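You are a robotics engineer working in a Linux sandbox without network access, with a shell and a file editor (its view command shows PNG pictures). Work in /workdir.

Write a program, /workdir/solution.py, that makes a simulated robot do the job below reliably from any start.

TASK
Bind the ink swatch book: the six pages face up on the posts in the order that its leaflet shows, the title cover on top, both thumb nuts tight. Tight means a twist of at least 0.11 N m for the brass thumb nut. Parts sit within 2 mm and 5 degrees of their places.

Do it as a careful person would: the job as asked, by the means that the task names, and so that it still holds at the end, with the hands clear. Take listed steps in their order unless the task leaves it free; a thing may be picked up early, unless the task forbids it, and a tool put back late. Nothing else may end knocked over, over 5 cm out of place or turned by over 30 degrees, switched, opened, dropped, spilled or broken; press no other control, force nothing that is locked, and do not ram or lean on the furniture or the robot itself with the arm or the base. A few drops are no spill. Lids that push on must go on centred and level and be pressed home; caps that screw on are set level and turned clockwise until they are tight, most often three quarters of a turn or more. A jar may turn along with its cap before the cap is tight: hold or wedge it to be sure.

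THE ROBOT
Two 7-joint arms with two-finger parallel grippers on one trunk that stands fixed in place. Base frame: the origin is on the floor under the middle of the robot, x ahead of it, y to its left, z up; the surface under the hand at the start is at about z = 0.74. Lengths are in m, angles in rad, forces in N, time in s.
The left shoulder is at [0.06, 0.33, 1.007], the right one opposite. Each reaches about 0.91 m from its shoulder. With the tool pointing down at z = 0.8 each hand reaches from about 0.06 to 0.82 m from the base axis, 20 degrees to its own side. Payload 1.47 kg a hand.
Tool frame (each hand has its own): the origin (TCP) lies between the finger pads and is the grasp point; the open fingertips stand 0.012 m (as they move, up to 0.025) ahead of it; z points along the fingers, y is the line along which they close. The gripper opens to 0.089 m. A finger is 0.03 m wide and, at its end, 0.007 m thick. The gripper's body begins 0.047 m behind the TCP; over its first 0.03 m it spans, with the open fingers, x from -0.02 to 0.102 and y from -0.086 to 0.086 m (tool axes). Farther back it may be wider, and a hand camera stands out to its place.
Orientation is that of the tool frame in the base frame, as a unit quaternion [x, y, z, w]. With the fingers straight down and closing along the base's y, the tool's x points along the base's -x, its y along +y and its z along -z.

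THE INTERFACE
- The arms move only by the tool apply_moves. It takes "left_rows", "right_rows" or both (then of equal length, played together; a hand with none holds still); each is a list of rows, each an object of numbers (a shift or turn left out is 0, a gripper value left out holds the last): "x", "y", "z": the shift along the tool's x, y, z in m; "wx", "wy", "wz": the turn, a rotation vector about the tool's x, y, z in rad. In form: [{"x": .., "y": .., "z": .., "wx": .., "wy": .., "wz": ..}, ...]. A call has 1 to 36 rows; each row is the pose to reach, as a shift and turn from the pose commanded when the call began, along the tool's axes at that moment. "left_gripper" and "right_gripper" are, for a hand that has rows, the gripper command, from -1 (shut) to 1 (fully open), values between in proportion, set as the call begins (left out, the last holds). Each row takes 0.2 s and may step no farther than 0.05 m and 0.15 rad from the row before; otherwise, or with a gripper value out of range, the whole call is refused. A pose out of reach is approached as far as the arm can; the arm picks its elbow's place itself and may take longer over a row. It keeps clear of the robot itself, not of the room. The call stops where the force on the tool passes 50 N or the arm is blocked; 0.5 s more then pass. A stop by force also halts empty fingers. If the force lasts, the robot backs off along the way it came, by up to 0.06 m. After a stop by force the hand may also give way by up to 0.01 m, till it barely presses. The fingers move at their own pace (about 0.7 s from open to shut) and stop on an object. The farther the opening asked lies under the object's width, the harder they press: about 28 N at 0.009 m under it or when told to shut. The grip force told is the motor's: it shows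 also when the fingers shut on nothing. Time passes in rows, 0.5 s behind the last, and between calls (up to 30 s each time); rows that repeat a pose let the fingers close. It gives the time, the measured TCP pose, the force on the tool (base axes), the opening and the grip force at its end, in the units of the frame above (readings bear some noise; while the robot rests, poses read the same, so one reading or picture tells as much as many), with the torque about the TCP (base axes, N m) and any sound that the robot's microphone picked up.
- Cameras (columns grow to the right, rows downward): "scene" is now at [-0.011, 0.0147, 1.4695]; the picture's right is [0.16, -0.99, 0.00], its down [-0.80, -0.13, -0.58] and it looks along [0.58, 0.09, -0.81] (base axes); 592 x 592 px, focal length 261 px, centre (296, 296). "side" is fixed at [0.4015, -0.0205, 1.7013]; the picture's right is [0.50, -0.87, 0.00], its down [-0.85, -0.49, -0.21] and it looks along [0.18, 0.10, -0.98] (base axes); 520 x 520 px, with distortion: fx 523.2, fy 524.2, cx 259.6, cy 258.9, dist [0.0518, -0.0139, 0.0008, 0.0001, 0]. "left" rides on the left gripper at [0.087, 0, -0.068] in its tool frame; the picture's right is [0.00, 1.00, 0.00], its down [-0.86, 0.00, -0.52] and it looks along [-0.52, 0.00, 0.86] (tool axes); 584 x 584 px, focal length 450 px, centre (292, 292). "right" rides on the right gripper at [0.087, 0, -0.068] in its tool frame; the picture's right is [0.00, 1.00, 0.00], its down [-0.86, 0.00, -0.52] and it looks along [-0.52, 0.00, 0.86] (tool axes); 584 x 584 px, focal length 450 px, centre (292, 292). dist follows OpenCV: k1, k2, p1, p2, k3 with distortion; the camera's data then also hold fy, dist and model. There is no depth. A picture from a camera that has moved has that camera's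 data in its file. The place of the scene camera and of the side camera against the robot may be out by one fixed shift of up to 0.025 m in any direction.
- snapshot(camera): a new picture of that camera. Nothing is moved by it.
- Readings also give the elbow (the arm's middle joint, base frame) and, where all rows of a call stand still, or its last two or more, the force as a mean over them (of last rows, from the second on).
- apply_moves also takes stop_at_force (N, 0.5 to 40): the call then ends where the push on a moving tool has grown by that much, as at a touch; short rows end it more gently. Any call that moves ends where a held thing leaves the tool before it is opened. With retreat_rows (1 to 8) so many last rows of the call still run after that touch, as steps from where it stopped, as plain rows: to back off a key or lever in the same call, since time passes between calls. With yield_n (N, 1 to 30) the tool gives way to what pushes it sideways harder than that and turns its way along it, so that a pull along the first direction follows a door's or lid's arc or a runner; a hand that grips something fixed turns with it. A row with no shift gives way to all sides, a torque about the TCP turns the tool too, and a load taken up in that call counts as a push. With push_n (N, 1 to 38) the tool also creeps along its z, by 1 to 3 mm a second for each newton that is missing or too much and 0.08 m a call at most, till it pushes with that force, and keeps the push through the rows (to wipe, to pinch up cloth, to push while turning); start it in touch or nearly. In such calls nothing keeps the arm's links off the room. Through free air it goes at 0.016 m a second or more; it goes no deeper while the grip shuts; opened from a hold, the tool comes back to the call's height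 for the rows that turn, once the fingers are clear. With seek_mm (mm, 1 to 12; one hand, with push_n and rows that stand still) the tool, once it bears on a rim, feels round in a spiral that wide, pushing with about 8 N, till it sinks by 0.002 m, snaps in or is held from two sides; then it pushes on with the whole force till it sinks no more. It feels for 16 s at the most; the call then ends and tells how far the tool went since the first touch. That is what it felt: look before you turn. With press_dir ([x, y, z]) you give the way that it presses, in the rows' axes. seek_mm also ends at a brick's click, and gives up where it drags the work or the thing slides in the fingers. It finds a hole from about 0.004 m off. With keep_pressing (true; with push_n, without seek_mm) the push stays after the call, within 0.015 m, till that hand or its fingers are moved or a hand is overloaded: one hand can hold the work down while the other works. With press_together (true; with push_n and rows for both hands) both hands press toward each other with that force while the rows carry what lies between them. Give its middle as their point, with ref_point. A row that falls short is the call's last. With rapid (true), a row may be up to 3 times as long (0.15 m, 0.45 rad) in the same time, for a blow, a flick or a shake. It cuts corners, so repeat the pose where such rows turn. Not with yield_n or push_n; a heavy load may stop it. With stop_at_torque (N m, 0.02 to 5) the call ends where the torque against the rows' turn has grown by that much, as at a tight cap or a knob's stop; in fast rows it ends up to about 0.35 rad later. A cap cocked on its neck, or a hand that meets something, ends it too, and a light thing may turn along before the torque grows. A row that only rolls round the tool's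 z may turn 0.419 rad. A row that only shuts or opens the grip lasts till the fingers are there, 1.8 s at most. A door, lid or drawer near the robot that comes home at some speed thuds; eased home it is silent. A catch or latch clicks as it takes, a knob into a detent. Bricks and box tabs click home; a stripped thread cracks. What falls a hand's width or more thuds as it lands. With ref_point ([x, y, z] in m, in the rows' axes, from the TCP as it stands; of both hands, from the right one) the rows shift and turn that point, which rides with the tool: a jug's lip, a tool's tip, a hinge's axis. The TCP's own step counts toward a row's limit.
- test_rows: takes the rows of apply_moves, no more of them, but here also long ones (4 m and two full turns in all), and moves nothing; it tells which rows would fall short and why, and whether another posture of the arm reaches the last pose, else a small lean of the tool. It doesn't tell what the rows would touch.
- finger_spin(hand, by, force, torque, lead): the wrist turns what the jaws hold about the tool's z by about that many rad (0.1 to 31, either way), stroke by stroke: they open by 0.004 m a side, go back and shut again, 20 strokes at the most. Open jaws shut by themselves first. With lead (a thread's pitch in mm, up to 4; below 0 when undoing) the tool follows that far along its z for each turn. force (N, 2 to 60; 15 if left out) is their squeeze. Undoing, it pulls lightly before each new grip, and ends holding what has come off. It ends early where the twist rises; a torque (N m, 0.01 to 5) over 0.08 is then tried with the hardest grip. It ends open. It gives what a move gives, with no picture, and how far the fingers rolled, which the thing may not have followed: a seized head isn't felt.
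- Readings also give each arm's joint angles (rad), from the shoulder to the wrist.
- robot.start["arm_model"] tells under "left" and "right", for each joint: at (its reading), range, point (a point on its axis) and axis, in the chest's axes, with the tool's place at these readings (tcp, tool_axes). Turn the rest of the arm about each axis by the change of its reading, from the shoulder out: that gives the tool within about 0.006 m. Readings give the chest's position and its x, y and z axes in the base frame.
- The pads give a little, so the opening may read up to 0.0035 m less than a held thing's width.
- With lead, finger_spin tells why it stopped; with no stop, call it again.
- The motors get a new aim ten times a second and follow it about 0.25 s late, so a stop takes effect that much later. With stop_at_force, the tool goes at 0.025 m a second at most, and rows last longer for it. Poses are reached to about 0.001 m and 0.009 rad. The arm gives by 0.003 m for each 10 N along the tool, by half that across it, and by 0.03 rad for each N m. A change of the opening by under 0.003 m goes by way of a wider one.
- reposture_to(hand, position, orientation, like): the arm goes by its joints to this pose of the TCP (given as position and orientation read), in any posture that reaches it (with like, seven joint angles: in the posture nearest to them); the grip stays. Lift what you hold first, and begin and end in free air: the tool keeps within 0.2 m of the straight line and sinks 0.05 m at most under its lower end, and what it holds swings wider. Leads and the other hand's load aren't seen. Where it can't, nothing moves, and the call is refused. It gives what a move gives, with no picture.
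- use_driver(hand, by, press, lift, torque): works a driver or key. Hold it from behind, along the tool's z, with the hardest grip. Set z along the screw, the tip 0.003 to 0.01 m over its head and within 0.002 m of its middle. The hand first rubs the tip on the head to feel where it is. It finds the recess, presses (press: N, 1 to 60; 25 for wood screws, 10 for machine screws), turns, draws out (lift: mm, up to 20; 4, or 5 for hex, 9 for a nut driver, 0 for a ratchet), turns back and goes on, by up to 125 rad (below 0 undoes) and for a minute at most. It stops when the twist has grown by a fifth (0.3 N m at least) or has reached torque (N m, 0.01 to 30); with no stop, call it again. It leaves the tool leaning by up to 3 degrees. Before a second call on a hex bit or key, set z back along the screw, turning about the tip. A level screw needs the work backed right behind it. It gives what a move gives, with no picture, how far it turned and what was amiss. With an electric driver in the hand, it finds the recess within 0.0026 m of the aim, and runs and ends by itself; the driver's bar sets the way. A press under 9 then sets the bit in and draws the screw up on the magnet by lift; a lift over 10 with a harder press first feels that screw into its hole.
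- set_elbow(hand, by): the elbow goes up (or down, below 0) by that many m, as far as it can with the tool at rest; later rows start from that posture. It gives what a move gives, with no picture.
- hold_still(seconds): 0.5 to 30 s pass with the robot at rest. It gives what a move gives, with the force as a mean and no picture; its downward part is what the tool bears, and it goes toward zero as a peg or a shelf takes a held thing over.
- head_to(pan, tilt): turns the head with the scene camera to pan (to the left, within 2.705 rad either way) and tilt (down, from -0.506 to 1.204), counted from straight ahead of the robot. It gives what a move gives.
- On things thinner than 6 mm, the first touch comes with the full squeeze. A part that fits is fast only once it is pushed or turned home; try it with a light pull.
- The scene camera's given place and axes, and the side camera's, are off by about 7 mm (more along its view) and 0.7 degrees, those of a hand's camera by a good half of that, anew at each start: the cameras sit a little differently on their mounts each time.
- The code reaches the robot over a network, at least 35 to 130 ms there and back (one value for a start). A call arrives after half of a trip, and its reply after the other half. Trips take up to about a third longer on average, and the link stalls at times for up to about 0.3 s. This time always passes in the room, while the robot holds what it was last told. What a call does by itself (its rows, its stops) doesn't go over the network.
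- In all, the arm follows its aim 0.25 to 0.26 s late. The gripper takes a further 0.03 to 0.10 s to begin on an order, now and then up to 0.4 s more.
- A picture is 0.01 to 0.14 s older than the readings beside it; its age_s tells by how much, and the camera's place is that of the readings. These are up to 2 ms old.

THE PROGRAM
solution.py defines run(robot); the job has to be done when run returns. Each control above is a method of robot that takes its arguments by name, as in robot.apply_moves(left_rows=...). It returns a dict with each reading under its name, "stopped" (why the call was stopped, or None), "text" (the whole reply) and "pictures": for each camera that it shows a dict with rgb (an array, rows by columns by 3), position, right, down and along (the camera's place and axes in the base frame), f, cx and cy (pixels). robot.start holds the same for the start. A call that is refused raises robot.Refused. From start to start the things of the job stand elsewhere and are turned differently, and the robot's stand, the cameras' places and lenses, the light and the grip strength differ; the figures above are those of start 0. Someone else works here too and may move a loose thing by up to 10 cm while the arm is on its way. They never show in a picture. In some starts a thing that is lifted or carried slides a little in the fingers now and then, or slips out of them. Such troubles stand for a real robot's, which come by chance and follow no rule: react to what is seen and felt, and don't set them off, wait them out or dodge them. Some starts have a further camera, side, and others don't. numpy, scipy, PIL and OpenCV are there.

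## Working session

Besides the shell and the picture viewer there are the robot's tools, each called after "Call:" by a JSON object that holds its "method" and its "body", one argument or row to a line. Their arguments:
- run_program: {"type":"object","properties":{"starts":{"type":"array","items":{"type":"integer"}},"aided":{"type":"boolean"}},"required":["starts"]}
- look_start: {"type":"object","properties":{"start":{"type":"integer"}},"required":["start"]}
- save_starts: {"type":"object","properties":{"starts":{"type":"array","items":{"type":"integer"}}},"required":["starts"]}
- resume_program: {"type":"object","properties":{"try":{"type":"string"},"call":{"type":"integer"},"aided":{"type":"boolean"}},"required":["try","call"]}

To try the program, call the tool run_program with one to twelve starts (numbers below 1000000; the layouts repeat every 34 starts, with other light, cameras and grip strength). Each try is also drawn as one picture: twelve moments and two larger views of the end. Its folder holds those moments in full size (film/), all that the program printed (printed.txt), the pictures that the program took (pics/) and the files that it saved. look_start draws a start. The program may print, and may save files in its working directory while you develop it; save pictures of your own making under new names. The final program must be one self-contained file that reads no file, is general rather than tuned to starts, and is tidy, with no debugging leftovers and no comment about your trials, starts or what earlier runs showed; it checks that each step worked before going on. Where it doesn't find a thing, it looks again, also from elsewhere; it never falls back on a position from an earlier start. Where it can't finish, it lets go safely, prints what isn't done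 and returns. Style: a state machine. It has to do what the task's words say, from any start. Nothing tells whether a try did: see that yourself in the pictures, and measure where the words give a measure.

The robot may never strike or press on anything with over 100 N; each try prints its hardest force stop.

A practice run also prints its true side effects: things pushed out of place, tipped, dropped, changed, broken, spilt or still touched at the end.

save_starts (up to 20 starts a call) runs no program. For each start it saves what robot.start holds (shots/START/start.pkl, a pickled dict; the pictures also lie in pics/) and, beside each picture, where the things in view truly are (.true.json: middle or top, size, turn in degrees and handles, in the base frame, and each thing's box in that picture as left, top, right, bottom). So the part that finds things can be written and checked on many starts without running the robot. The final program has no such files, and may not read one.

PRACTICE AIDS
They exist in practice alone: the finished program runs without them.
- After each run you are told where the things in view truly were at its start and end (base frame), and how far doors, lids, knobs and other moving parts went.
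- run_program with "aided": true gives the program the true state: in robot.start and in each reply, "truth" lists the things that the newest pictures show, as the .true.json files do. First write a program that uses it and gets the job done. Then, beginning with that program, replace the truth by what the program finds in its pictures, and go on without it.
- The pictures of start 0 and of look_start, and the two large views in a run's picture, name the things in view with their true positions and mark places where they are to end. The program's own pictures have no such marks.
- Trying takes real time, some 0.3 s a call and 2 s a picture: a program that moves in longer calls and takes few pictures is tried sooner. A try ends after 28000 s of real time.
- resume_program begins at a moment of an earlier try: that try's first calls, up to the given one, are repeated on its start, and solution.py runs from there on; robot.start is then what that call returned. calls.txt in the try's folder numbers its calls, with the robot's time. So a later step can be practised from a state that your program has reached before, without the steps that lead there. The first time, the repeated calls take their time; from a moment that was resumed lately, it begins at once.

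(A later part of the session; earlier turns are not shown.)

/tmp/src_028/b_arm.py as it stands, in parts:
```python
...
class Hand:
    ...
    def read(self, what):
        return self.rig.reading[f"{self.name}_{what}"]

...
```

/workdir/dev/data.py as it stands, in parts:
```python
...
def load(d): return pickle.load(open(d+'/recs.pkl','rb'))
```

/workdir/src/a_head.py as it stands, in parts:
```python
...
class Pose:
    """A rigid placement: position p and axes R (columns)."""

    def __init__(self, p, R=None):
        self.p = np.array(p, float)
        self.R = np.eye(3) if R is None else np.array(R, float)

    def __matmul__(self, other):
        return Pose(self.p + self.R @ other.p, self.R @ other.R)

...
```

```bash
cd /workdir; cat dev/ends.py; python3 dev/ends.py 028; cat runs/028_*/printed.txt | head; head -5 runs/028_start1123/calls.txt; for d in runs/028_*; do echo $d $(grep -c "left the tool" $d/calls.txt) $(grep -ci "thud" $d/calls.txt); done
```

```text
import sys,glob,cv2,numpy as np
b=sys.argv[1]; tiles=[]
for d in sorted(glob.glob(f'runs/{b}_start*')):
    fs=sorted(glob.glob(d+'/pics/*_left.png')+glob.glob(d+'/pics/*_right.png'), key=lambda f:int(f.split('/')[-1].split('_')[0]))
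    im=cv2.imread(fs[-2]); c=im[292-110:292+110,292-150:292+150]
    c=cv2.resize(c,(400,293)); cv2.putText(c,d.split('start')[1],(4,20),0,0.7,(0,255,255),2); tiles.append(c)
while len(tiles)%3: tiles.append(tiles[0]*0)
cv2.imwrite('dev/m1.png',np.vstack([np.hstack(tiles[i:i+3]) for i in range(0,len(tiles),3)]))
1 3.4 s reposture_to
2 7.0 s reposture_to
3 7.1 s snapshot
4 9.4 s snapshot
5 12.9 s apply_moves
runs/028_start1123 0 0
runs/028_start1126 0 0
runs/028_start1129 0 0
runs/028_start1132 0 0
runs/028_start1134 0 0
runs/028_start1136 0 0
runs/028_start1140 0 0
runs/028_start1143 0 0
runs/028_start1145 0 0
runs/028_start1148 0 0
runs/028_start1151 0 0
runs/028_start1153 0 0
```

View /workdir/dev/m1.png

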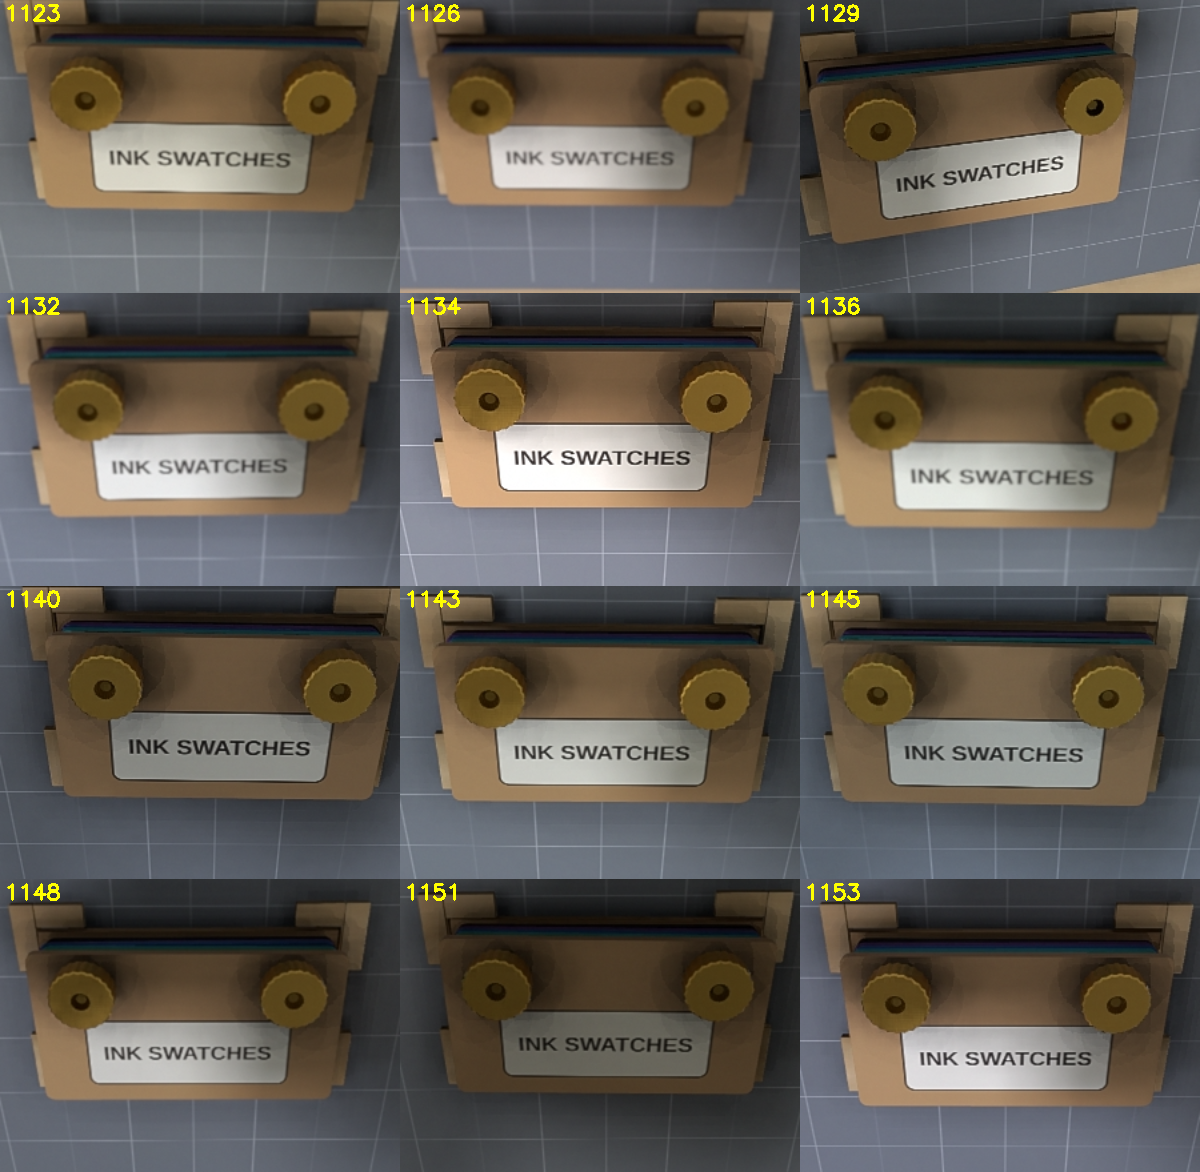

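```bash
cd /workdir; cat runs/028_start1123/pics/$(ls runs/028_start1123/pics | grep json | sed -n 8p); cat > dev/searches.py <<'EOF'
"""List the pictures of final-build runs that were taken to look for a part again; montage of the ones before."""
import sys,glob,json,math,cv2,numpy as np
sys.path.insert(0,'/workdir/dev')
exec(open('/workdir/src/a_head.py').read())
tiles=[]
for d in sorted(glob.glob(f'/workdir/runs/{sys.argv[1]}_start*')):
    fs=sorted(glob.glob(d+'/pics/*_left.png')+glob.glob(d+'/pics/*_right.png'), key=lambda f:int(f.split('/')[-1].split('_')[0]))
    fs=[f for f in fs if not f.split('/')[-1].startswith('000')]
    hits=[]; prev=False
    for i,f in enumerate(fs):
        j=json.load(open(f[:-4]+'.json')); p=np.array(j['position']); a=np.array(j['along'])
        far=(p[2]-0.758)/-a[2]>0.245 and i>12
        if far and not prev: hits.append(i)
        prev=far
    print(d.split('/')[-1],len(fs),hits)
    for i in hits:
        row=[cv2.resize(cv2.imread(fs[k]),(260,260)) for k in (i-2,i-1,i)]
        cv2.putText(row[0],f"{d.split('start')[1]} #{i}",(4,20),0,0.7,(0,255,255),2); tiles.append(np.hstack(row))
if len(tiles)%2: tiles.append(tiles[0]*0)
cv2.imwrite('/workdir/dev/m2.png',np.vstack([np.hstack(tiles[i:i+2]) for i in range(0,len(tiles),2)]))
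EOF
python3 dev/searches.py 028
```

```text
{"position": [0.5917, 0.0258, 0.9526], "right": [-1.0, 0.0002, 0.0026], "down": [0.0015, 0.856, 0.517], "along": [-0.0022, 0.517, -0.856], "f": 449.9, "cx": 292.0, "cy": 292.0, "age_s": 0.016}028_start1123 111 [19, 41, 73, 95]
028_start1126 98 []
028_start1129 101 [57]
028_start1132 103 [27, 29, 33]
028_start1134 99 [78]
028_start1136 126 []
028_start1140 112 []
028_start1143 88 []
028_start1145 107 []
028_start1148 106 []
028_start1151 108 []
028_start1153 110 [88]
```

```bash
cd /workdir; ls; cmp solution.py /tmp/final_028.py && echo same; cat dev/searches.py; ls tries 2>/dev/null | tail -30
```

```text
dev
pics
runs
shots
solution.py
src
start0
same
"""List the pictures of final-build runs that were taken to look for a part again; montage of the ones before."""
import sys,glob,json,math,cv2,numpy as np
sys.path.insert(0,'/workdir/dev')
exec(open('/workdir/src/a_head.py').read())
tiles=[]
for d in sorted(glob.glob(f'/workdir/runs/{sys.argv[1]}_start*')):
    fs=sorted(glob.glob(d+'/pics/*_left.png')+glob.glob(d+'/pics/*_right.png'), key=lambda f:int(f.split('/')[-1].split('_')[0]))
    fs=[f for f in fs if not f.split('/')[-1].startswith('000')]
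    hits=[]; prev=False
    for i,f in enumerate(fs):
        j=json.load(open(f[:-4]+'.json')); p=np.array(j['position']); a=np.array(j['along'])
        far=(p[2]-0.758)/-a[2]>0.245 and i>12
        if far and not prev: hits.append(i)
        prev=far
    print(d.split('/')[-1],len(fs),hits)
    for i in hits:
        row=[cv2.resize(cv2.imread(fs[k]),(260,260)) for k in (i-2,i-1,i)]
        cv2.putText(row[0],f"{d.split('start')[1]} #{i}",(4,20),0,0.7,(0,255,255),2); tiles.append(np.hstack(row))
if len(tiles)%2: tiles.append(tiles[0]*0)
cv2.imwrite('/workdir/dev/m2.png',np.vstack([np.hstack(tiles[i:i+2]) for i in range(0,len(tiles),2)]))
```

View /workdir/dev/m2.png

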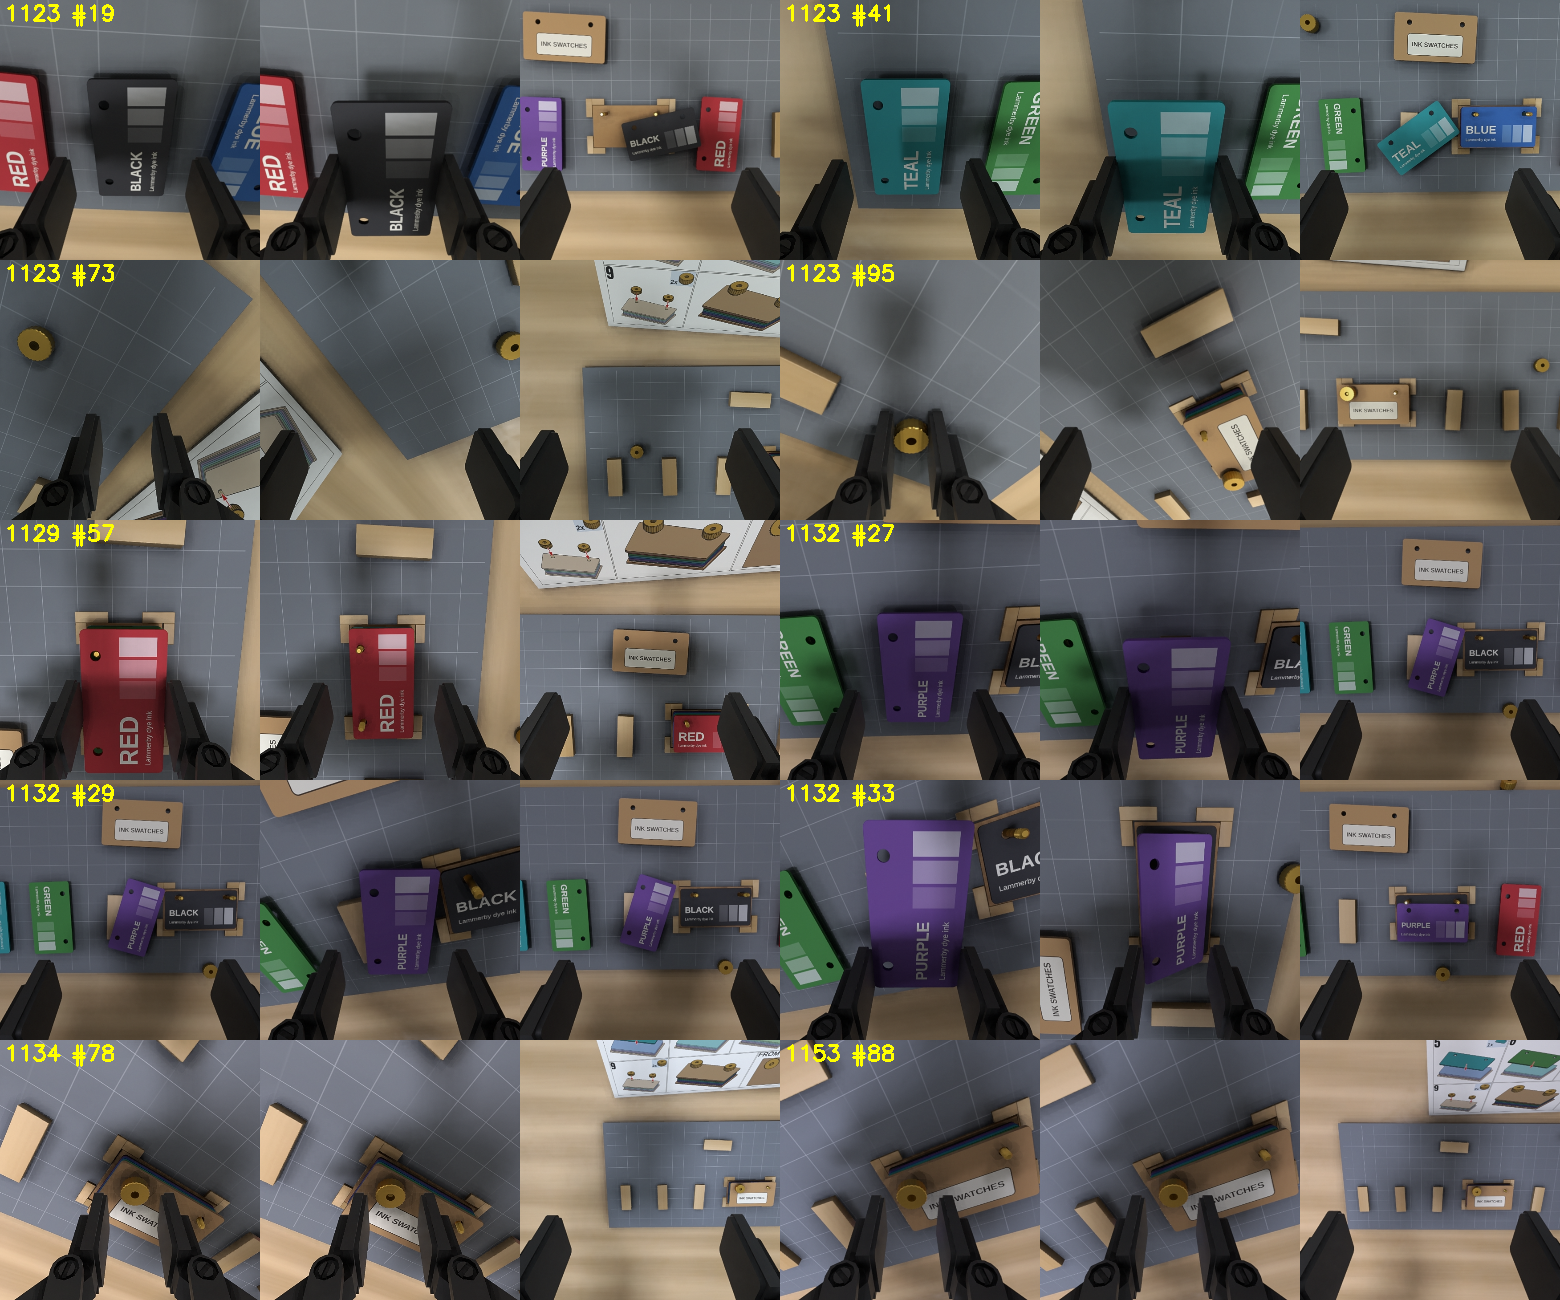

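Call:
{"method": "run_program", "body": {
  "starts": [1224,1226,1227,1229,1230,1232,1233,1235,1237,1239,1240,1241],
  "aided": false
}}

```text
start 1224: the program ran to its end; ended at 953 s after 364 calls; force stops 0; side effects: none; picture: runs/029_start1224/film.png
truly, at the start (base frame, m): black swatch page middle [0.59, -0.13, 0.761], turned 3.0 degrees; purple swatch page middle [0.59, 0.185, 0.761], turned -2.0 degrees; blue swatch page middle [0.59, -0.215, 0.761], turned 178.0 degrees; teal swatch page middle [0.59, 0.355, 0.761], turned 1.0 degrees; green swatch page middle [0.59, 0.27, 0.761], turned -178.0 degrees; red swatch page middle [0.59, -0.045, 0.761], turned -3.0 degrees; title cover middle [0.71, 0.15, 0.761], turned -93.0 degrees; brass thumb nut middle [0.515, 0.103, 0.757], turned 52.0 degrees; brass thumb nut middle [0.716, -0.152, 0.757], turned 66.0 degrees; post cover middle [0.6, 0.07, 0.767], turned -90.0 degrees; grey project board middle [0.635, 0.07, 0.75], turned -90.0 degrees; swatch book leaflet middle [0.926, 0.033, 0.873], turned -90.0 degrees
truly, at the end (base frame, m): black swatch page middle [0.6, 0.07, 0.756], turned -91.0 degrees; purple swatch page middle [0.6, 0.07, 0.759], turned -91.0 degrees; blue swatch page middle [0.6, 0.07, 0.761], turned -90.0 degrees; teal swatch page middle [0.6, 0.07, 0.764], turned -90.0 degrees; green swatch page middle [0.6, 0.07, 0.766], turned -90.0 degrees; red swatch page middle [0.6, 0.07, 0.768], turned -90.0 degrees; title cover middle [0.6, 0.07, 0.771], turned -90.0 degrees; brass thumb nut middle [0.617, 0.102, 0.778], turned 5.0 degrees; brass thumb nut middle [0.617, 0.038, 0.778], turned 12.0 degrees; address label middle [0.576, 0.76, 0.815],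 turned -90.0 degrees; label feeder middle [0.616, 0.76, 0.777], turned -90.0 degrees; post cover middle [0.6, 0.07, 0.767], turned -91.0 degrees; grey project board middle [0.635, 0.07, 0.75], turned -90.0 degrees

start 1226: the program ran to its end; ended at 1069 s after 435 calls; force stops 0; side effects: none; picture: runs/029_start1226/film.png
truly, at the start (base frame, m): black swatch page middle [0.59, -0.13, 0.761], turned 3.0 degrees; purple swatch page middle [0.59, 0.185, 0.761], turned -2.0 degrees; blue swatch page middle [0.59, -0.215, 0.761], turned 178.0 degrees; teal swatch page middle [0.59, 0.355, 0.761], turned 1.0 degrees; green swatch page middle [0.59, 0.27, 0.761], turned -178.0 degrees; red swatch page middle [0.59, -0.045, 0.761], turned -3.0 degrees; title cover middle [0.71, 0.15, 0.761], turned -93.0 degrees; brass thumb nut middle [0.532, 0.124, 0.757], turned -163.0 degrees; brass thumb nut middle [0.737, 0.294, 0.757], turned -104.0 degrees; post cover middle [0.6, 0.07, 0.767], turned -90.0 degrees; grey project board middle [0.635, 0.07, 0.75], turned -90.0 degrees
truly, at the end (base frame, m): black swatch page middle [0.6, 0.069, 0.756], turned -90.0 degrees; purple swatch page middle [0.6, 0.07, 0.759], turned -91.0 degrees; blue swatch page middle [0.601, 0.07, 0.761], turned -91.0 degrees; teal swatch page middle [0.6, 0.07, 0.764], turned -91.0 degrees; green swatch page middle [0.6, 0.07, 0.766], turned -91.0 degrees; red swatch page middle [0.6, 0.07, 0.768], turned -91.0 degrees; title cover middle [0.6, 0.07, 0.771], turned -90.0 degrees; brass thumb nut middle [0.617, 0.102, 0.778], turned 131.0 degrees; brass thumb nut middle [0.617, 0.038, 0.778], turned 158.0 degrees; address label middle [0.576, 0.76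, 0.815], turned -90.0 degrees; label feeder middle [0.616, 0.76, 0.777], turned -90.0 degrees; post cover middle [0.6, 0.07, 0.767], turned -91.0 degrees; grey project board middle [0.635, 0.07, 0.75], turned -90.0 degrees

start 1227: the program ran to its end; ended at 1025 s after 378 calls; force stops 0; side effects: none; picture: runs/029_start1227/film.png
truly, at the start (base frame, m): black swatch page middle [0.59, -0.23, 0.761], turned 3.0 degrees; purple swatch page middle [0.59, 0.085, 0.761], turned -2.0 degrees; blue swatch page middle [0.59, -0.315, 0.761], turned 178.0 degrees; teal swatch page middle [0.59, 0.255, 0.761], turned 1.0 degrees; green swatch page middle [0.59, 0.17, 0.761], turned -178.0 degrees; red swatch page middle [0.59, -0.145, 0.761], turned -3.0 degrees; title cover middle [0.71, 0.05, 0.761], turned -93.0 degrees; brass thumb nut middle [0.501, 0.009, 0.748], turned -67.0 degrees; brass thumb nut middle [0.692, -0.265, 0.757], turned 79.0 degrees; post cover middle [0.6, -0.03, 0.767], turned -90.0 degrees; grey project board middle [0.635, -0.03, 0.75], turned -90.0 degrees
truly, at the end (base frame, m): black swatch page middle [0.6, -0.03, 0.756], turned -91.0 degrees; purple swatch page middle [0.6, -0.03, 0.759], turned -91.0 degrees; blue swatch page middle [0.6, -0.03, 0.761], turned -91.0 degrees; teal swatch page middle [0.6, -0.03, 0.764], turned -91.0 degrees; green swatch page middle [0.6, -0.03, 0.766], turned -92.0 degrees; red swatch page middle [0.6, -0.03, 0.768], turned -91.0 degrees; title cover middle [0.6, -0.03, 0.771], turned -91.0 degrees; brass thumb nut middle [0.617, -0.062, 0.778], turned -67.0 degrees; brass thumb nut middle [0.617, 0.002, 0.778], turned 17.0 degrees; address label middle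 [0.575, 0.66, 0.815], turned -90.0 degrees; label feeder middle [0.616, 0.66, 0.777], turned -90.0 degrees; post cover middle [0.6, -0.03, 0.767], turned -91.0 degrees; grey project board middle [0.635, -0.03, 0.75], turned -90.0 degrees

start 1229: the program ran to its end; ended at 1028 s after 390 calls; force stops 0; side effects: none; picture: runs/029_start1229/film.png
truly, at the start (base frame, m): black swatch page middle [0.59, -0.28, 0.761], turned 3.0 degrees; purple swatch page middle [0.59, 0.035, 0.761], turned -2.0 degrees; blue swatch page middle [0.59, -0.365, 0.761], turned 178.0 degrees; teal swatch page middle [0.59, 0.205, 0.761], turned 1.0 degrees; green swatch page middle [0.59, 0.12, 0.761], turned -178.0 degrees; red swatch page middle [0.59, -0.195, 0.761], turned -3.0 degrees; title cover middle [0.71, 0.0, 0.761], turned -93.0 degrees; brass thumb nut middle [0.673, -0.156, 0.757], turned -14.0 degrees; brass thumb nut middle [0.752, -0.168, 0.757], turned -152.0 degrees; post cover middle [0.6, -0.08, 0.767], turned -90.0 degrees; grey project board middle [0.635, -0.08, 0.75], turned -90.0 degrees
truly, at the end (base frame, m): black swatch page middle [0.598, -0.079, 0.756], turned -90.0 degrees; purple swatch page middle [0.599, -0.079, 0.759], turned -90.0 degrees; blue swatch page middle [0.599, -0.079, 0.761], turned -90.0 degrees; teal swatch page middle [0.599, -0.079, 0.764], turned -90.0 degrees; green swatch page middle [0.599, -0.079, 0.766], turned -91.0 degrees; red swatch page middle [0.599, -0.079, 0.768], turned -90.0 degrees; title cover middle [0.599, -0.079, 0.771], turned -90.0 degrees; brass thumb nut middle [0.616, -0.047, 0.778], turned -60.0 degrees; brass thumb nut middle [0.616, -0.111, 0.778], turned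 147.0 degrees; address label middle [0.576, 0.61, 0.815], turned -90.0 degrees; label feeder middle [0.616, 0.61, 0.777], turned -90.0 degrees; post cover middle [0.599, -0.079, 0.767], turned -90.0 degrees; grey project board middle [0.635, -0.08, 0.75], turned -90.0 degrees

start 1230: the program ran to its end; ended at 1117 s after 469 calls; force stops 0; side effects: none; picture: runs/029_start1230/film.png
truly, at the start (base frame, m): black swatch page middle [0.59, -0.18, 0.761], turned 3.0 degrees; purple swatch page middle [0.59, 0.135, 0.761], turned -2.0 degrees; blue swatch page middle [0.59, -0.265, 0.761], turned 178.0 degrees; teal swatch page middle [0.59, 0.305, 0.761], turned 1.0 degrees; green swatch page middle [0.59, 0.22, 0.761], turned -178.0 degrees; red swatch page middle [0.59, -0.095, 0.761], turned -3.0 degrees; title cover middle [0.71, 0.1, 0.761], turned -93.0 degrees; brass thumb nut middle [0.537, 0.07, 0.757], turned 35.0 degrees; brass thumb nut middle [0.694, -0.348, 0.745], turned -46.0 degrees; post cover middle [0.6, 0.02, 0.767], turned -90.0 degrees; grey project board middle [0.635, 0.02, 0.75], turned -90.0 degrees
truly, at the end (base frame, m): black swatch page middle [0.6, 0.02, 0.756], turned -90.0 degrees; purple swatch page middle [0.6, 0.02, 0.759], turned -90.0 degrees; blue swatch page middle [0.6, 0.02, 0.761], turned -90.0 degrees; teal swatch page middle [0.6, 0.02, 0.764], turned -91.0 degrees; green swatch page middle [0.599, 0.02, 0.766], turned -91.0 degrees; red swatch page middle [0.6, 0.02, 0.768], turned -90.0 degrees; title cover middle [0.6, 0.021, 0.771], turned -90.0 degrees; brass thumb nut middle [0.617, 0.052, 0.778], turned -35.0 degrees; brass thumb nut middle [0.617, -0.012, 0.778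], turned 68.0 degrees; address label middle [0.575, 0.71, 0.815], turned -90.0 degrees; label feeder middle [0.616, 0.71, 0.777], turned -90.0 degrees; post cover middle [0.6, 0.02, 0.767], turned -91.0 degrees; grey project board middle [0.635, 0.02, 0.75], turned -90.0 degrees

start 1232: the program ran to its end; ended at 1043 s after 457 calls; force stops 0; side effects: none; picture: runs/029_start1232/film.png
truly, at the start (base frame, m): black swatch page middle [0.59, -0.28, 0.761], turned 3.0 degrees; purple swatch page middle [0.59, 0.035, 0.761], turned -2.0 degrees; blue swatch page middle [0.59, -0.365, 0.761], turned 178.0 degrees; teal swatch page middle [0.59, 0.205, 0.761], turned 1.0 degrees; green swatch page middle [0.59, 0.12, 0.761], turned -178.0 degrees; red swatch page middle [0.59, -0.195, 0.761], turned -3.0 degrees; title cover middle [0.71, 0.0, 0.761], turned -93.0 degrees; brass thumb nut middle [0.667, -0.153, 0.757], turned 91.0 degrees; brass thumb nut middle [0.513, -0.141, 0.757], turned 62.0 degrees; post cover middle [0.6, -0.08, 0.767], turned -90.0 degrees; grey project board middle [0.635, -0.08, 0.75], turned -90.0 degrees
truly, at the end (base frame, m): black swatch page middle [0.6, -0.08, 0.756], turned -91.0 degrees; purple swatch page middle [0.6, -0.08, 0.759], turned -91.0 degrees; blue swatch page middle [0.6, -0.08, 0.761], turned -91.0 degrees; teal swatch page middle [0.6, -0.08, 0.764], turned -91.0 degrees; green swatch page middle [0.6, -0.08, 0.766], turned -91.0 degrees; red swatch page middle [0.6, -0.08, 0.768], turned -91.0 degrees; title cover middle [0.6, -0.08, 0.771], turned -91.0 degrees; brass thumb nut middle [0.617, -0.112, 0.778], turned 33.0 degrees; brass thumb nut middle [0.617, -0.048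, 0.778], turned 5.0 degrees; address label middle [0.575, 0.61, 0.815], turned -90.0 degrees; label feeder middle [0.616, 0.61, 0.777], turned -90.0 degrees; post cover middle [0.6, -0.08, 0.767], turned -91.0 degrees; grey project board middle [0.635, -0.08, 0.75], turned -90.0 degrees

start 1233: the program ran to its end; ended at 1213 s after 440 calls; force stops 0; side effects: none; picture: runs/029_start1233/film.png
truly, at the start (base frame, m): black swatch page middle [0.54, -0.13, 0.761], turned 3.0 degrees; purple swatch page middle [0.54, 0.185, 0.761], turned -2.0 degrees; blue swatch page middle [0.54, -0.215, 0.761], turned 178.0 degrees; teal swatch page middle [0.54, 0.355, 0.761], turned 1.0 degrees; green swatch page middle [0.54, 0.27, 0.761], turned -178.0 degrees; red swatch page middle [0.54, -0.045, 0.761], turned -3.0 degrees; title cover middle [0.66, 0.15, 0.761], turned -93.0 degrees; brass thumb nut middle [0.619, -0.184, 0.757], turned -143.0 degrees; brass thumb nut middle [0.462, 0.165, 0.757], turned 56.0 degrees; post cover middle [0.55, 0.07, 0.767], turned -90.0 degrees; grey project board middle [0.585, 0.07, 0.75], turned -90.0 degrees
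truly, at the end (base frame, m): black swatch page middle [0.55, 0.071, 0.756], turned -91.0 degrees; purple swatch page middle [0.55, 0.07, 0.759], turned -91.0 degrees; blue swatch page middle [0.55, 0.07, 0.761], turned -91.0 degrees; teal swatch page middle [0.55, 0.07, 0.764], turned -91.0 degrees; green swatch page middle [0.55, 0.071, 0.766], turned -91.0 degrees; red swatch page middle [0.55, 0.071, 0.768], turned -91.0 degrees; title cover middle [0.55, 0.071, 0.771], turned -91.0 degrees; brass thumb nut middle [0.568, 0.102, 0.778], turned 163.0 degrees; brass thumb nut middle [0.567, 0.038, 0.778], turned 1.0 degrees; address label middle [0.525, 0.76, 0.815], turned -90.0 degrees; label feeder middle [0.566, 0.76, 0.777], turned -90.0 degrees; post cover middle [0.551, 0.07, 0.767], turned -91.0 degrees; grey project board middle [0.585, 0.07, 0.75], turned -90.0 degrees; swatch book leaflet middle [0.844, 0.008, 0.873], turned -84.0 degrees

start 1235: the program ran to its end; ended at 1016 s after 384 calls; force stops 0; side effects: none; picture: runs/029_start1235/film.png
truly, at the start (base frame, m): black swatch page middle [0.54, -0.18, 0.761], turned 3.0 degrees; purple swatch page middle [0.54, 0.135, 0.761], turned -2.0 degrees; blue swatch page middle [0.54, -0.265, 0.761], turned 178.0 degrees; teal swatch page middle [0.54, 0.305, 0.761], turned 1.0 degrees; green swatch page middle [0.54, 0.22, 0.761], turned -178.0 degrees; red swatch page middle [0.54, -0.095, 0.761], turned -3.0 degrees; title cover middle [0.66, 0.1, 0.761], turned -93.0 degrees; brass thumb nut middle [0.363, 0.091, 0.745], turned 103.0 degrees; brass thumb nut middle [0.61, 0.012, 0.757], turned 94.0 degrees; post cover middle [0.55, 0.02, 0.767], turned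 -90.0 degrees; grey project board middle [0.585, 0.02, 0.75], turned -90.0 degrees; swatch book leaflet middle [0.827, 0.017, 0.873], turned -90.0 degrees
truly, at the end (base frame, m): black swatch page middle [0.55, 0.02, 0.756], turned -91.0 degrees; purple swatch page middle [0.55, 0.02, 0.759], turned -91.0 degrees; blue swatch page middle [0.55, 0.021, 0.761], turned -91.0 degrees; teal swatch page middle [0.55, 0.02, 0.764], turned -91.0 degrees; green swatch page middle [0.549, 0.021, 0.766], turned -90.0 degrees; red swatch page middle [0.55, 0.02, 0.768], turned -91.0 degrees; title cover middle [0.55, 0.02, 0.771], turned -91.0 degrees; brass thumb nut middle [0.567, -0.012, 0.778], turned 46.0 degrees; brass thumb nut middle [0.567, 0.052, 0.778], turned 39.0 degrees; address label middle [0.525, 0.71, 0.815], turned -90.0 degrees; label feeder middle [0.566, 0.71, 0.777], turned -90.0 degrees; post cover middle [0.55, 0.021, 0.767], turned -91.0 degrees; grey project board middle [0.585, 0.02, 0.75], turned -90.0 degrees

start 1237: the program ran to its end; ended at 1007 s after 389 calls; force stops 0; side effects: none; picture: runs/029_start1237/film.png
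truly, at the start (base frame, m): black swatch page middle [0.54, -0.13, 0.761], turned 3.0 degrees; purple swatch page middle [0.54, 0.185, 0.761], turned -2.0 degrees; blue swatch page middle [0.54, -0.215, 0.761], turned 178.0 degrees; teal swatch page middle [0.54, 0.355, 0.761], turned 1.0 degrees; green swatch page middle [0.54, 0.27, 0.761], turned -178.0 degrees; red swatch page middle [0.54, -0.045, 0.761], turned -3.0 degrees; title cover middle [0.66, 0.15, 0.761], turned -93.0 degrees; brass thumb nut middle [0.662, 0.349, 0.757], turned 13.0 degrees; brass thumb nut middle [0.622, -0.203, 0.757], turned 129.0 degrees; post cover middle [0.55, 0.07, 0.767], turned -90.0 degrees; grey project board middle [0.585, 0.07, 0.75], turned -90.0 degrees
truly, at the end (base frame, m): black swatch page middle [0.55, 0.07, 0.756], turned -90.0 degrees; purple swatch page middle [0.55, 0.07, 0.759], turned -90.0 degrees; blue swatch page middle [0.551, 0.071, 0.761], turned -91.0 degrees; teal swatch page middle [0.55, 0.071, 0.764], turned -91.0 degrees; green swatch page middle [0.55, 0.071, 0.766], turned -91.0 degrees; red swatch page middle [0.55, 0.071, 0.768], turned -91.0 degrees; title cover middle [0.55, 0.071, 0.771], turned -90.0 degrees; brass thumb nut middle [0.567, 0.102, 0.778], turned -48.0 degrees; brass thumb nut middle [0.567, 0.038, 0.778], turned 69.0 degrees; address label middle [0.525, 0.76, 0.815], turned -90.0 degrees; label feeder middle [0.566, 0.76, 0.777], turned -90.0 degrees; post cover middle [0.55, 0.07, 0.767], turned -91.0 degrees; grey project board middle [0.585, 0.07, 0.75], turned -90.0 degrees

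start 1239: the program ran to its end; ended at 985 s after 367 calls; force stops 0; side effects: none; picture: runs/029_start1239/film.png
truly, at the start (base frame, m): black swatch page middle [0.54, -0.23, 0.761], turned 3.0 degrees; purple swatch page middle [0.54, 0.085, 0.761], turned -2.0 degrees; blue swatch page middle [0.54, -0.315, 0.761], turned 178.0 degrees; teal swatch page middle [0.54, 0.255, 0.761], turned 1.0 degrees; green swatch page middle [0.54, 0.17, 0.761], turned -178.0 degrees; red swatch page middle [0.54, -0.145, 0.761], turned -3.0 degrees; title cover middle [0.66, 0.05, 0.761], turned -93.0 degrees; brass thumb nut middle [0.72, -0.082, 0.747], turned 38.0 degrees; brass thumb nut middle [0.625, -0.347, 0.757], turned 103.0 degrees; post cover middle [0.55, -0.03, 0.767], turned -90.0 degrees; grey project board middle [0.585, -0.03, 0.75], turned -90.0 degrees
truly, at the end (base frame, m): black swatch page middle [0.55, -0.03, 0.756], turned -91.0 degrees; purple swatch page middle [0.549, -0.029, 0.759], turned -90.0 degrees; blue swatch page middle [0.55, -0.029, 0.761], turned -91.0 degrees; teal swatch page middle [0.55, -0.029, 0.764], turned -91.0 degrees; green swatch page middle [0.549, -0.029, 0.766], turned -91.0 degrees; red swatch page middle [0.549, -0.029, 0.768], turned -90.0 degrees; title cover middle [0.55, -0.029, 0.771], turned -91.0 degrees; brass thumb nut middle [0.567, 0.002, 0.778], turned -20.0 degrees; brass thumb nut middle [0.567, -0.062, 0.778], turned 45.0 degrees; address label middle [0.525, 0.66, 0.815], turned -90.0 degrees; label feeder middle [0.566, 0.66, 0.777], turned -90.0 degrees; post cover middle [0.55, -0.03, 0.767], turned -91.0 degrees; grey project board middle [0.585, -0.03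, 0.75], turned -90.0 degrees

start 1240: the program ran to its end; ended at 997 s after 384 calls; force stops 0; side effects: none; picture: runs/029_start1240/film.png
truly, at the start (base frame, m): black swatch page middle [0.54, -0.13, 0.761], turned 3.0 degrees; purple swatch page middle [0.54, 0.185, 0.761], turned -2.0 degrees; blue swatch page middle [0.54, -0.215, 0.761], turned 178.0 degrees; teal swatch page middle [0.54, 0.355, 0.761], turned 1.0 degrees; green swatch page middle [0.54, 0.27, 0.761], turned -178.0 degrees; red swatch page middle [0.54, -0.045, 0.761], turned -3.0 degrees; title cover middle [0.66, 0.15, 0.761], turned -93.0 degrees; brass thumb nut middle [0.627, 0.31, 0.757], turned 19.0 degrees; brass thumb nut middle [0.647, 0.016, 0.757], turned 69.0 degrees; post cover middle [0.55, 0.07, 0.767], turned -90.0 degrees; grey project board middle [0.585, 0.07, 0.75], turned -90.0 degrees
truly, at the end (base frame, m): black swatch page middle [0.55, 0.071, 0.756], turned -91.0 degrees; purple swatch page middle [0.55, 0.071, 0.759], turned -91.0 degrees; blue swatch page middle [0.55, 0.07, 0.761], turned -91.0 degrees; teal swatch page middle [0.55, 0.07, 0.764], turned -91.0 degrees; green swatch page middle [0.55, 0.07, 0.766], turned -91.0 degrees; red swatch page middle [0.55, 0.07, 0.768], turned -91.0 degrees; title cover middle [0.55, 0.07, 0.771], turned -91.0 degrees; brass thumb nut middle [0.567, 0.038, 0.778], turned -53.0 degrees; brass thumb nut middle [0.567, 0.102, 0.778], turned 20.0 degrees; address label middle [0.525, 0.76, 0.815], turned -90.0 degrees; label feeder middle [0.566, 0.76, 0.777], turned -90.0 degrees; post cover middle [0.55, 0.07, 0.767], turned -91.0 degrees; grey project board middle [0.585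, 0.07, 0.75], turned -90.0 degrees

start 1241: the program ran to its end; ended at 923 s after 357 calls; force stops 0; side effects: none; picture: runs/029_start1241/film.png
truly, at the start (base frame, m): black swatch page middle [0.54, -0.08, 0.761], turned 3.0 degrees; purple swatch page middle [0.54, 0.235, 0.761], turned -2.0 degrees; blue swatch page middle [0.54, -0.165, 0.761], turned 178.0 degrees; teal swatch page middle [0.54, 0.405, 0.761], turned 1.0 degrees; green swatch page middle [0.54, 0.32, 0.761], turned -178.0 degrees; red swatch page middle [0.54, 0.005, 0.761], turned -3.0 degrees; title cover middle [0.66, 0.2, 0.761], turned -93.0 degrees; brass thumb nut middle [0.489, 0.159, 0.757], turned -70.0 degrees; brass thumb nut middle [0.446, 0.047, 0.745], turned 13.0 degrees; post cover middle [0.55, 0.12, 0.767], turned -90.0 degrees; grey project board middle [0.585, 0.12, 0.75], turned -90.0 degrees
truly, at the end (base frame, m): black swatch page middle [0.55, 0.119, 0.756], turned -90.0 degrees; purple swatch page middle [0.549, 0.12, 0.759], turned -91.0 degrees; blue swatch page middle [0.55, 0.12, 0.761], turned -90.0 degrees; teal swatch page middle [0.55, 0.12, 0.764], turned -90.0 degrees; green swatch page middle [0.55, 0.12, 0.766], turned -90.0 degrees; red swatch page middle [0.55, 0.12, 0.768], turned -90.0 degrees; title cover middle [0.55, 0.12, 0.771], turned -91.0 degrees; brass thumb nut middle [0.567, 0.152, 0.778], turned -140.0 degrees; brass thumb nut middle [0.567, 0.088, 0.778], turned -39.0 degrees; address label middle [0.526, 0.81, 0.815], turned -90.0 degrees; label feeder middle [0.566, 0.81, 0.777], turned -90.0 degrees; post cover middle [0.55, 0.12, 0.767], turned -91.0 degrees; grey project board middle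 [0.585, 0.12, 0.75], turned -90.0 degrees
```

```bash
cd /workdir; cmp solution.py /tmp/final_028.py && echo same; wc -c runs/029_start*/printed.txt; python3 dev/ends.py 029; python3 dev/searches.py 029
```

```text
same
0 runs/029_start1224/printed.txt
0 runs/029_start1226/printed.txt
0 runs/029_start1227/printed.txt
0 runs/029_start1229/printed.txt
0 runs/029_start1230/printed.txt
0 runs/029_start1232/printed.txt
0 runs/029_start1233/printed.txt
0 runs/029_start1235/printed.txt
0 runs/029_start1237/printed.txt
0 runs/029_start1239/printed.txt
0 runs/029_start1240/printed.txt
0 runs/029_start1241/printed.txt
0 total
029_start1224 87 []
029_start1226 117 [91, 100]
029_start1227 93 [74]
029_start1229 96 [56]
029_start1230 120 []
029_start1232 124 [97, 102]
029_start1233 101 [30, 39, 49, 82]
029_start1235 94 []
029_start1237 95 [74]
029_start1239 86 [30]
029_start1240 93 [24]
029_start1241 94 [56]
```

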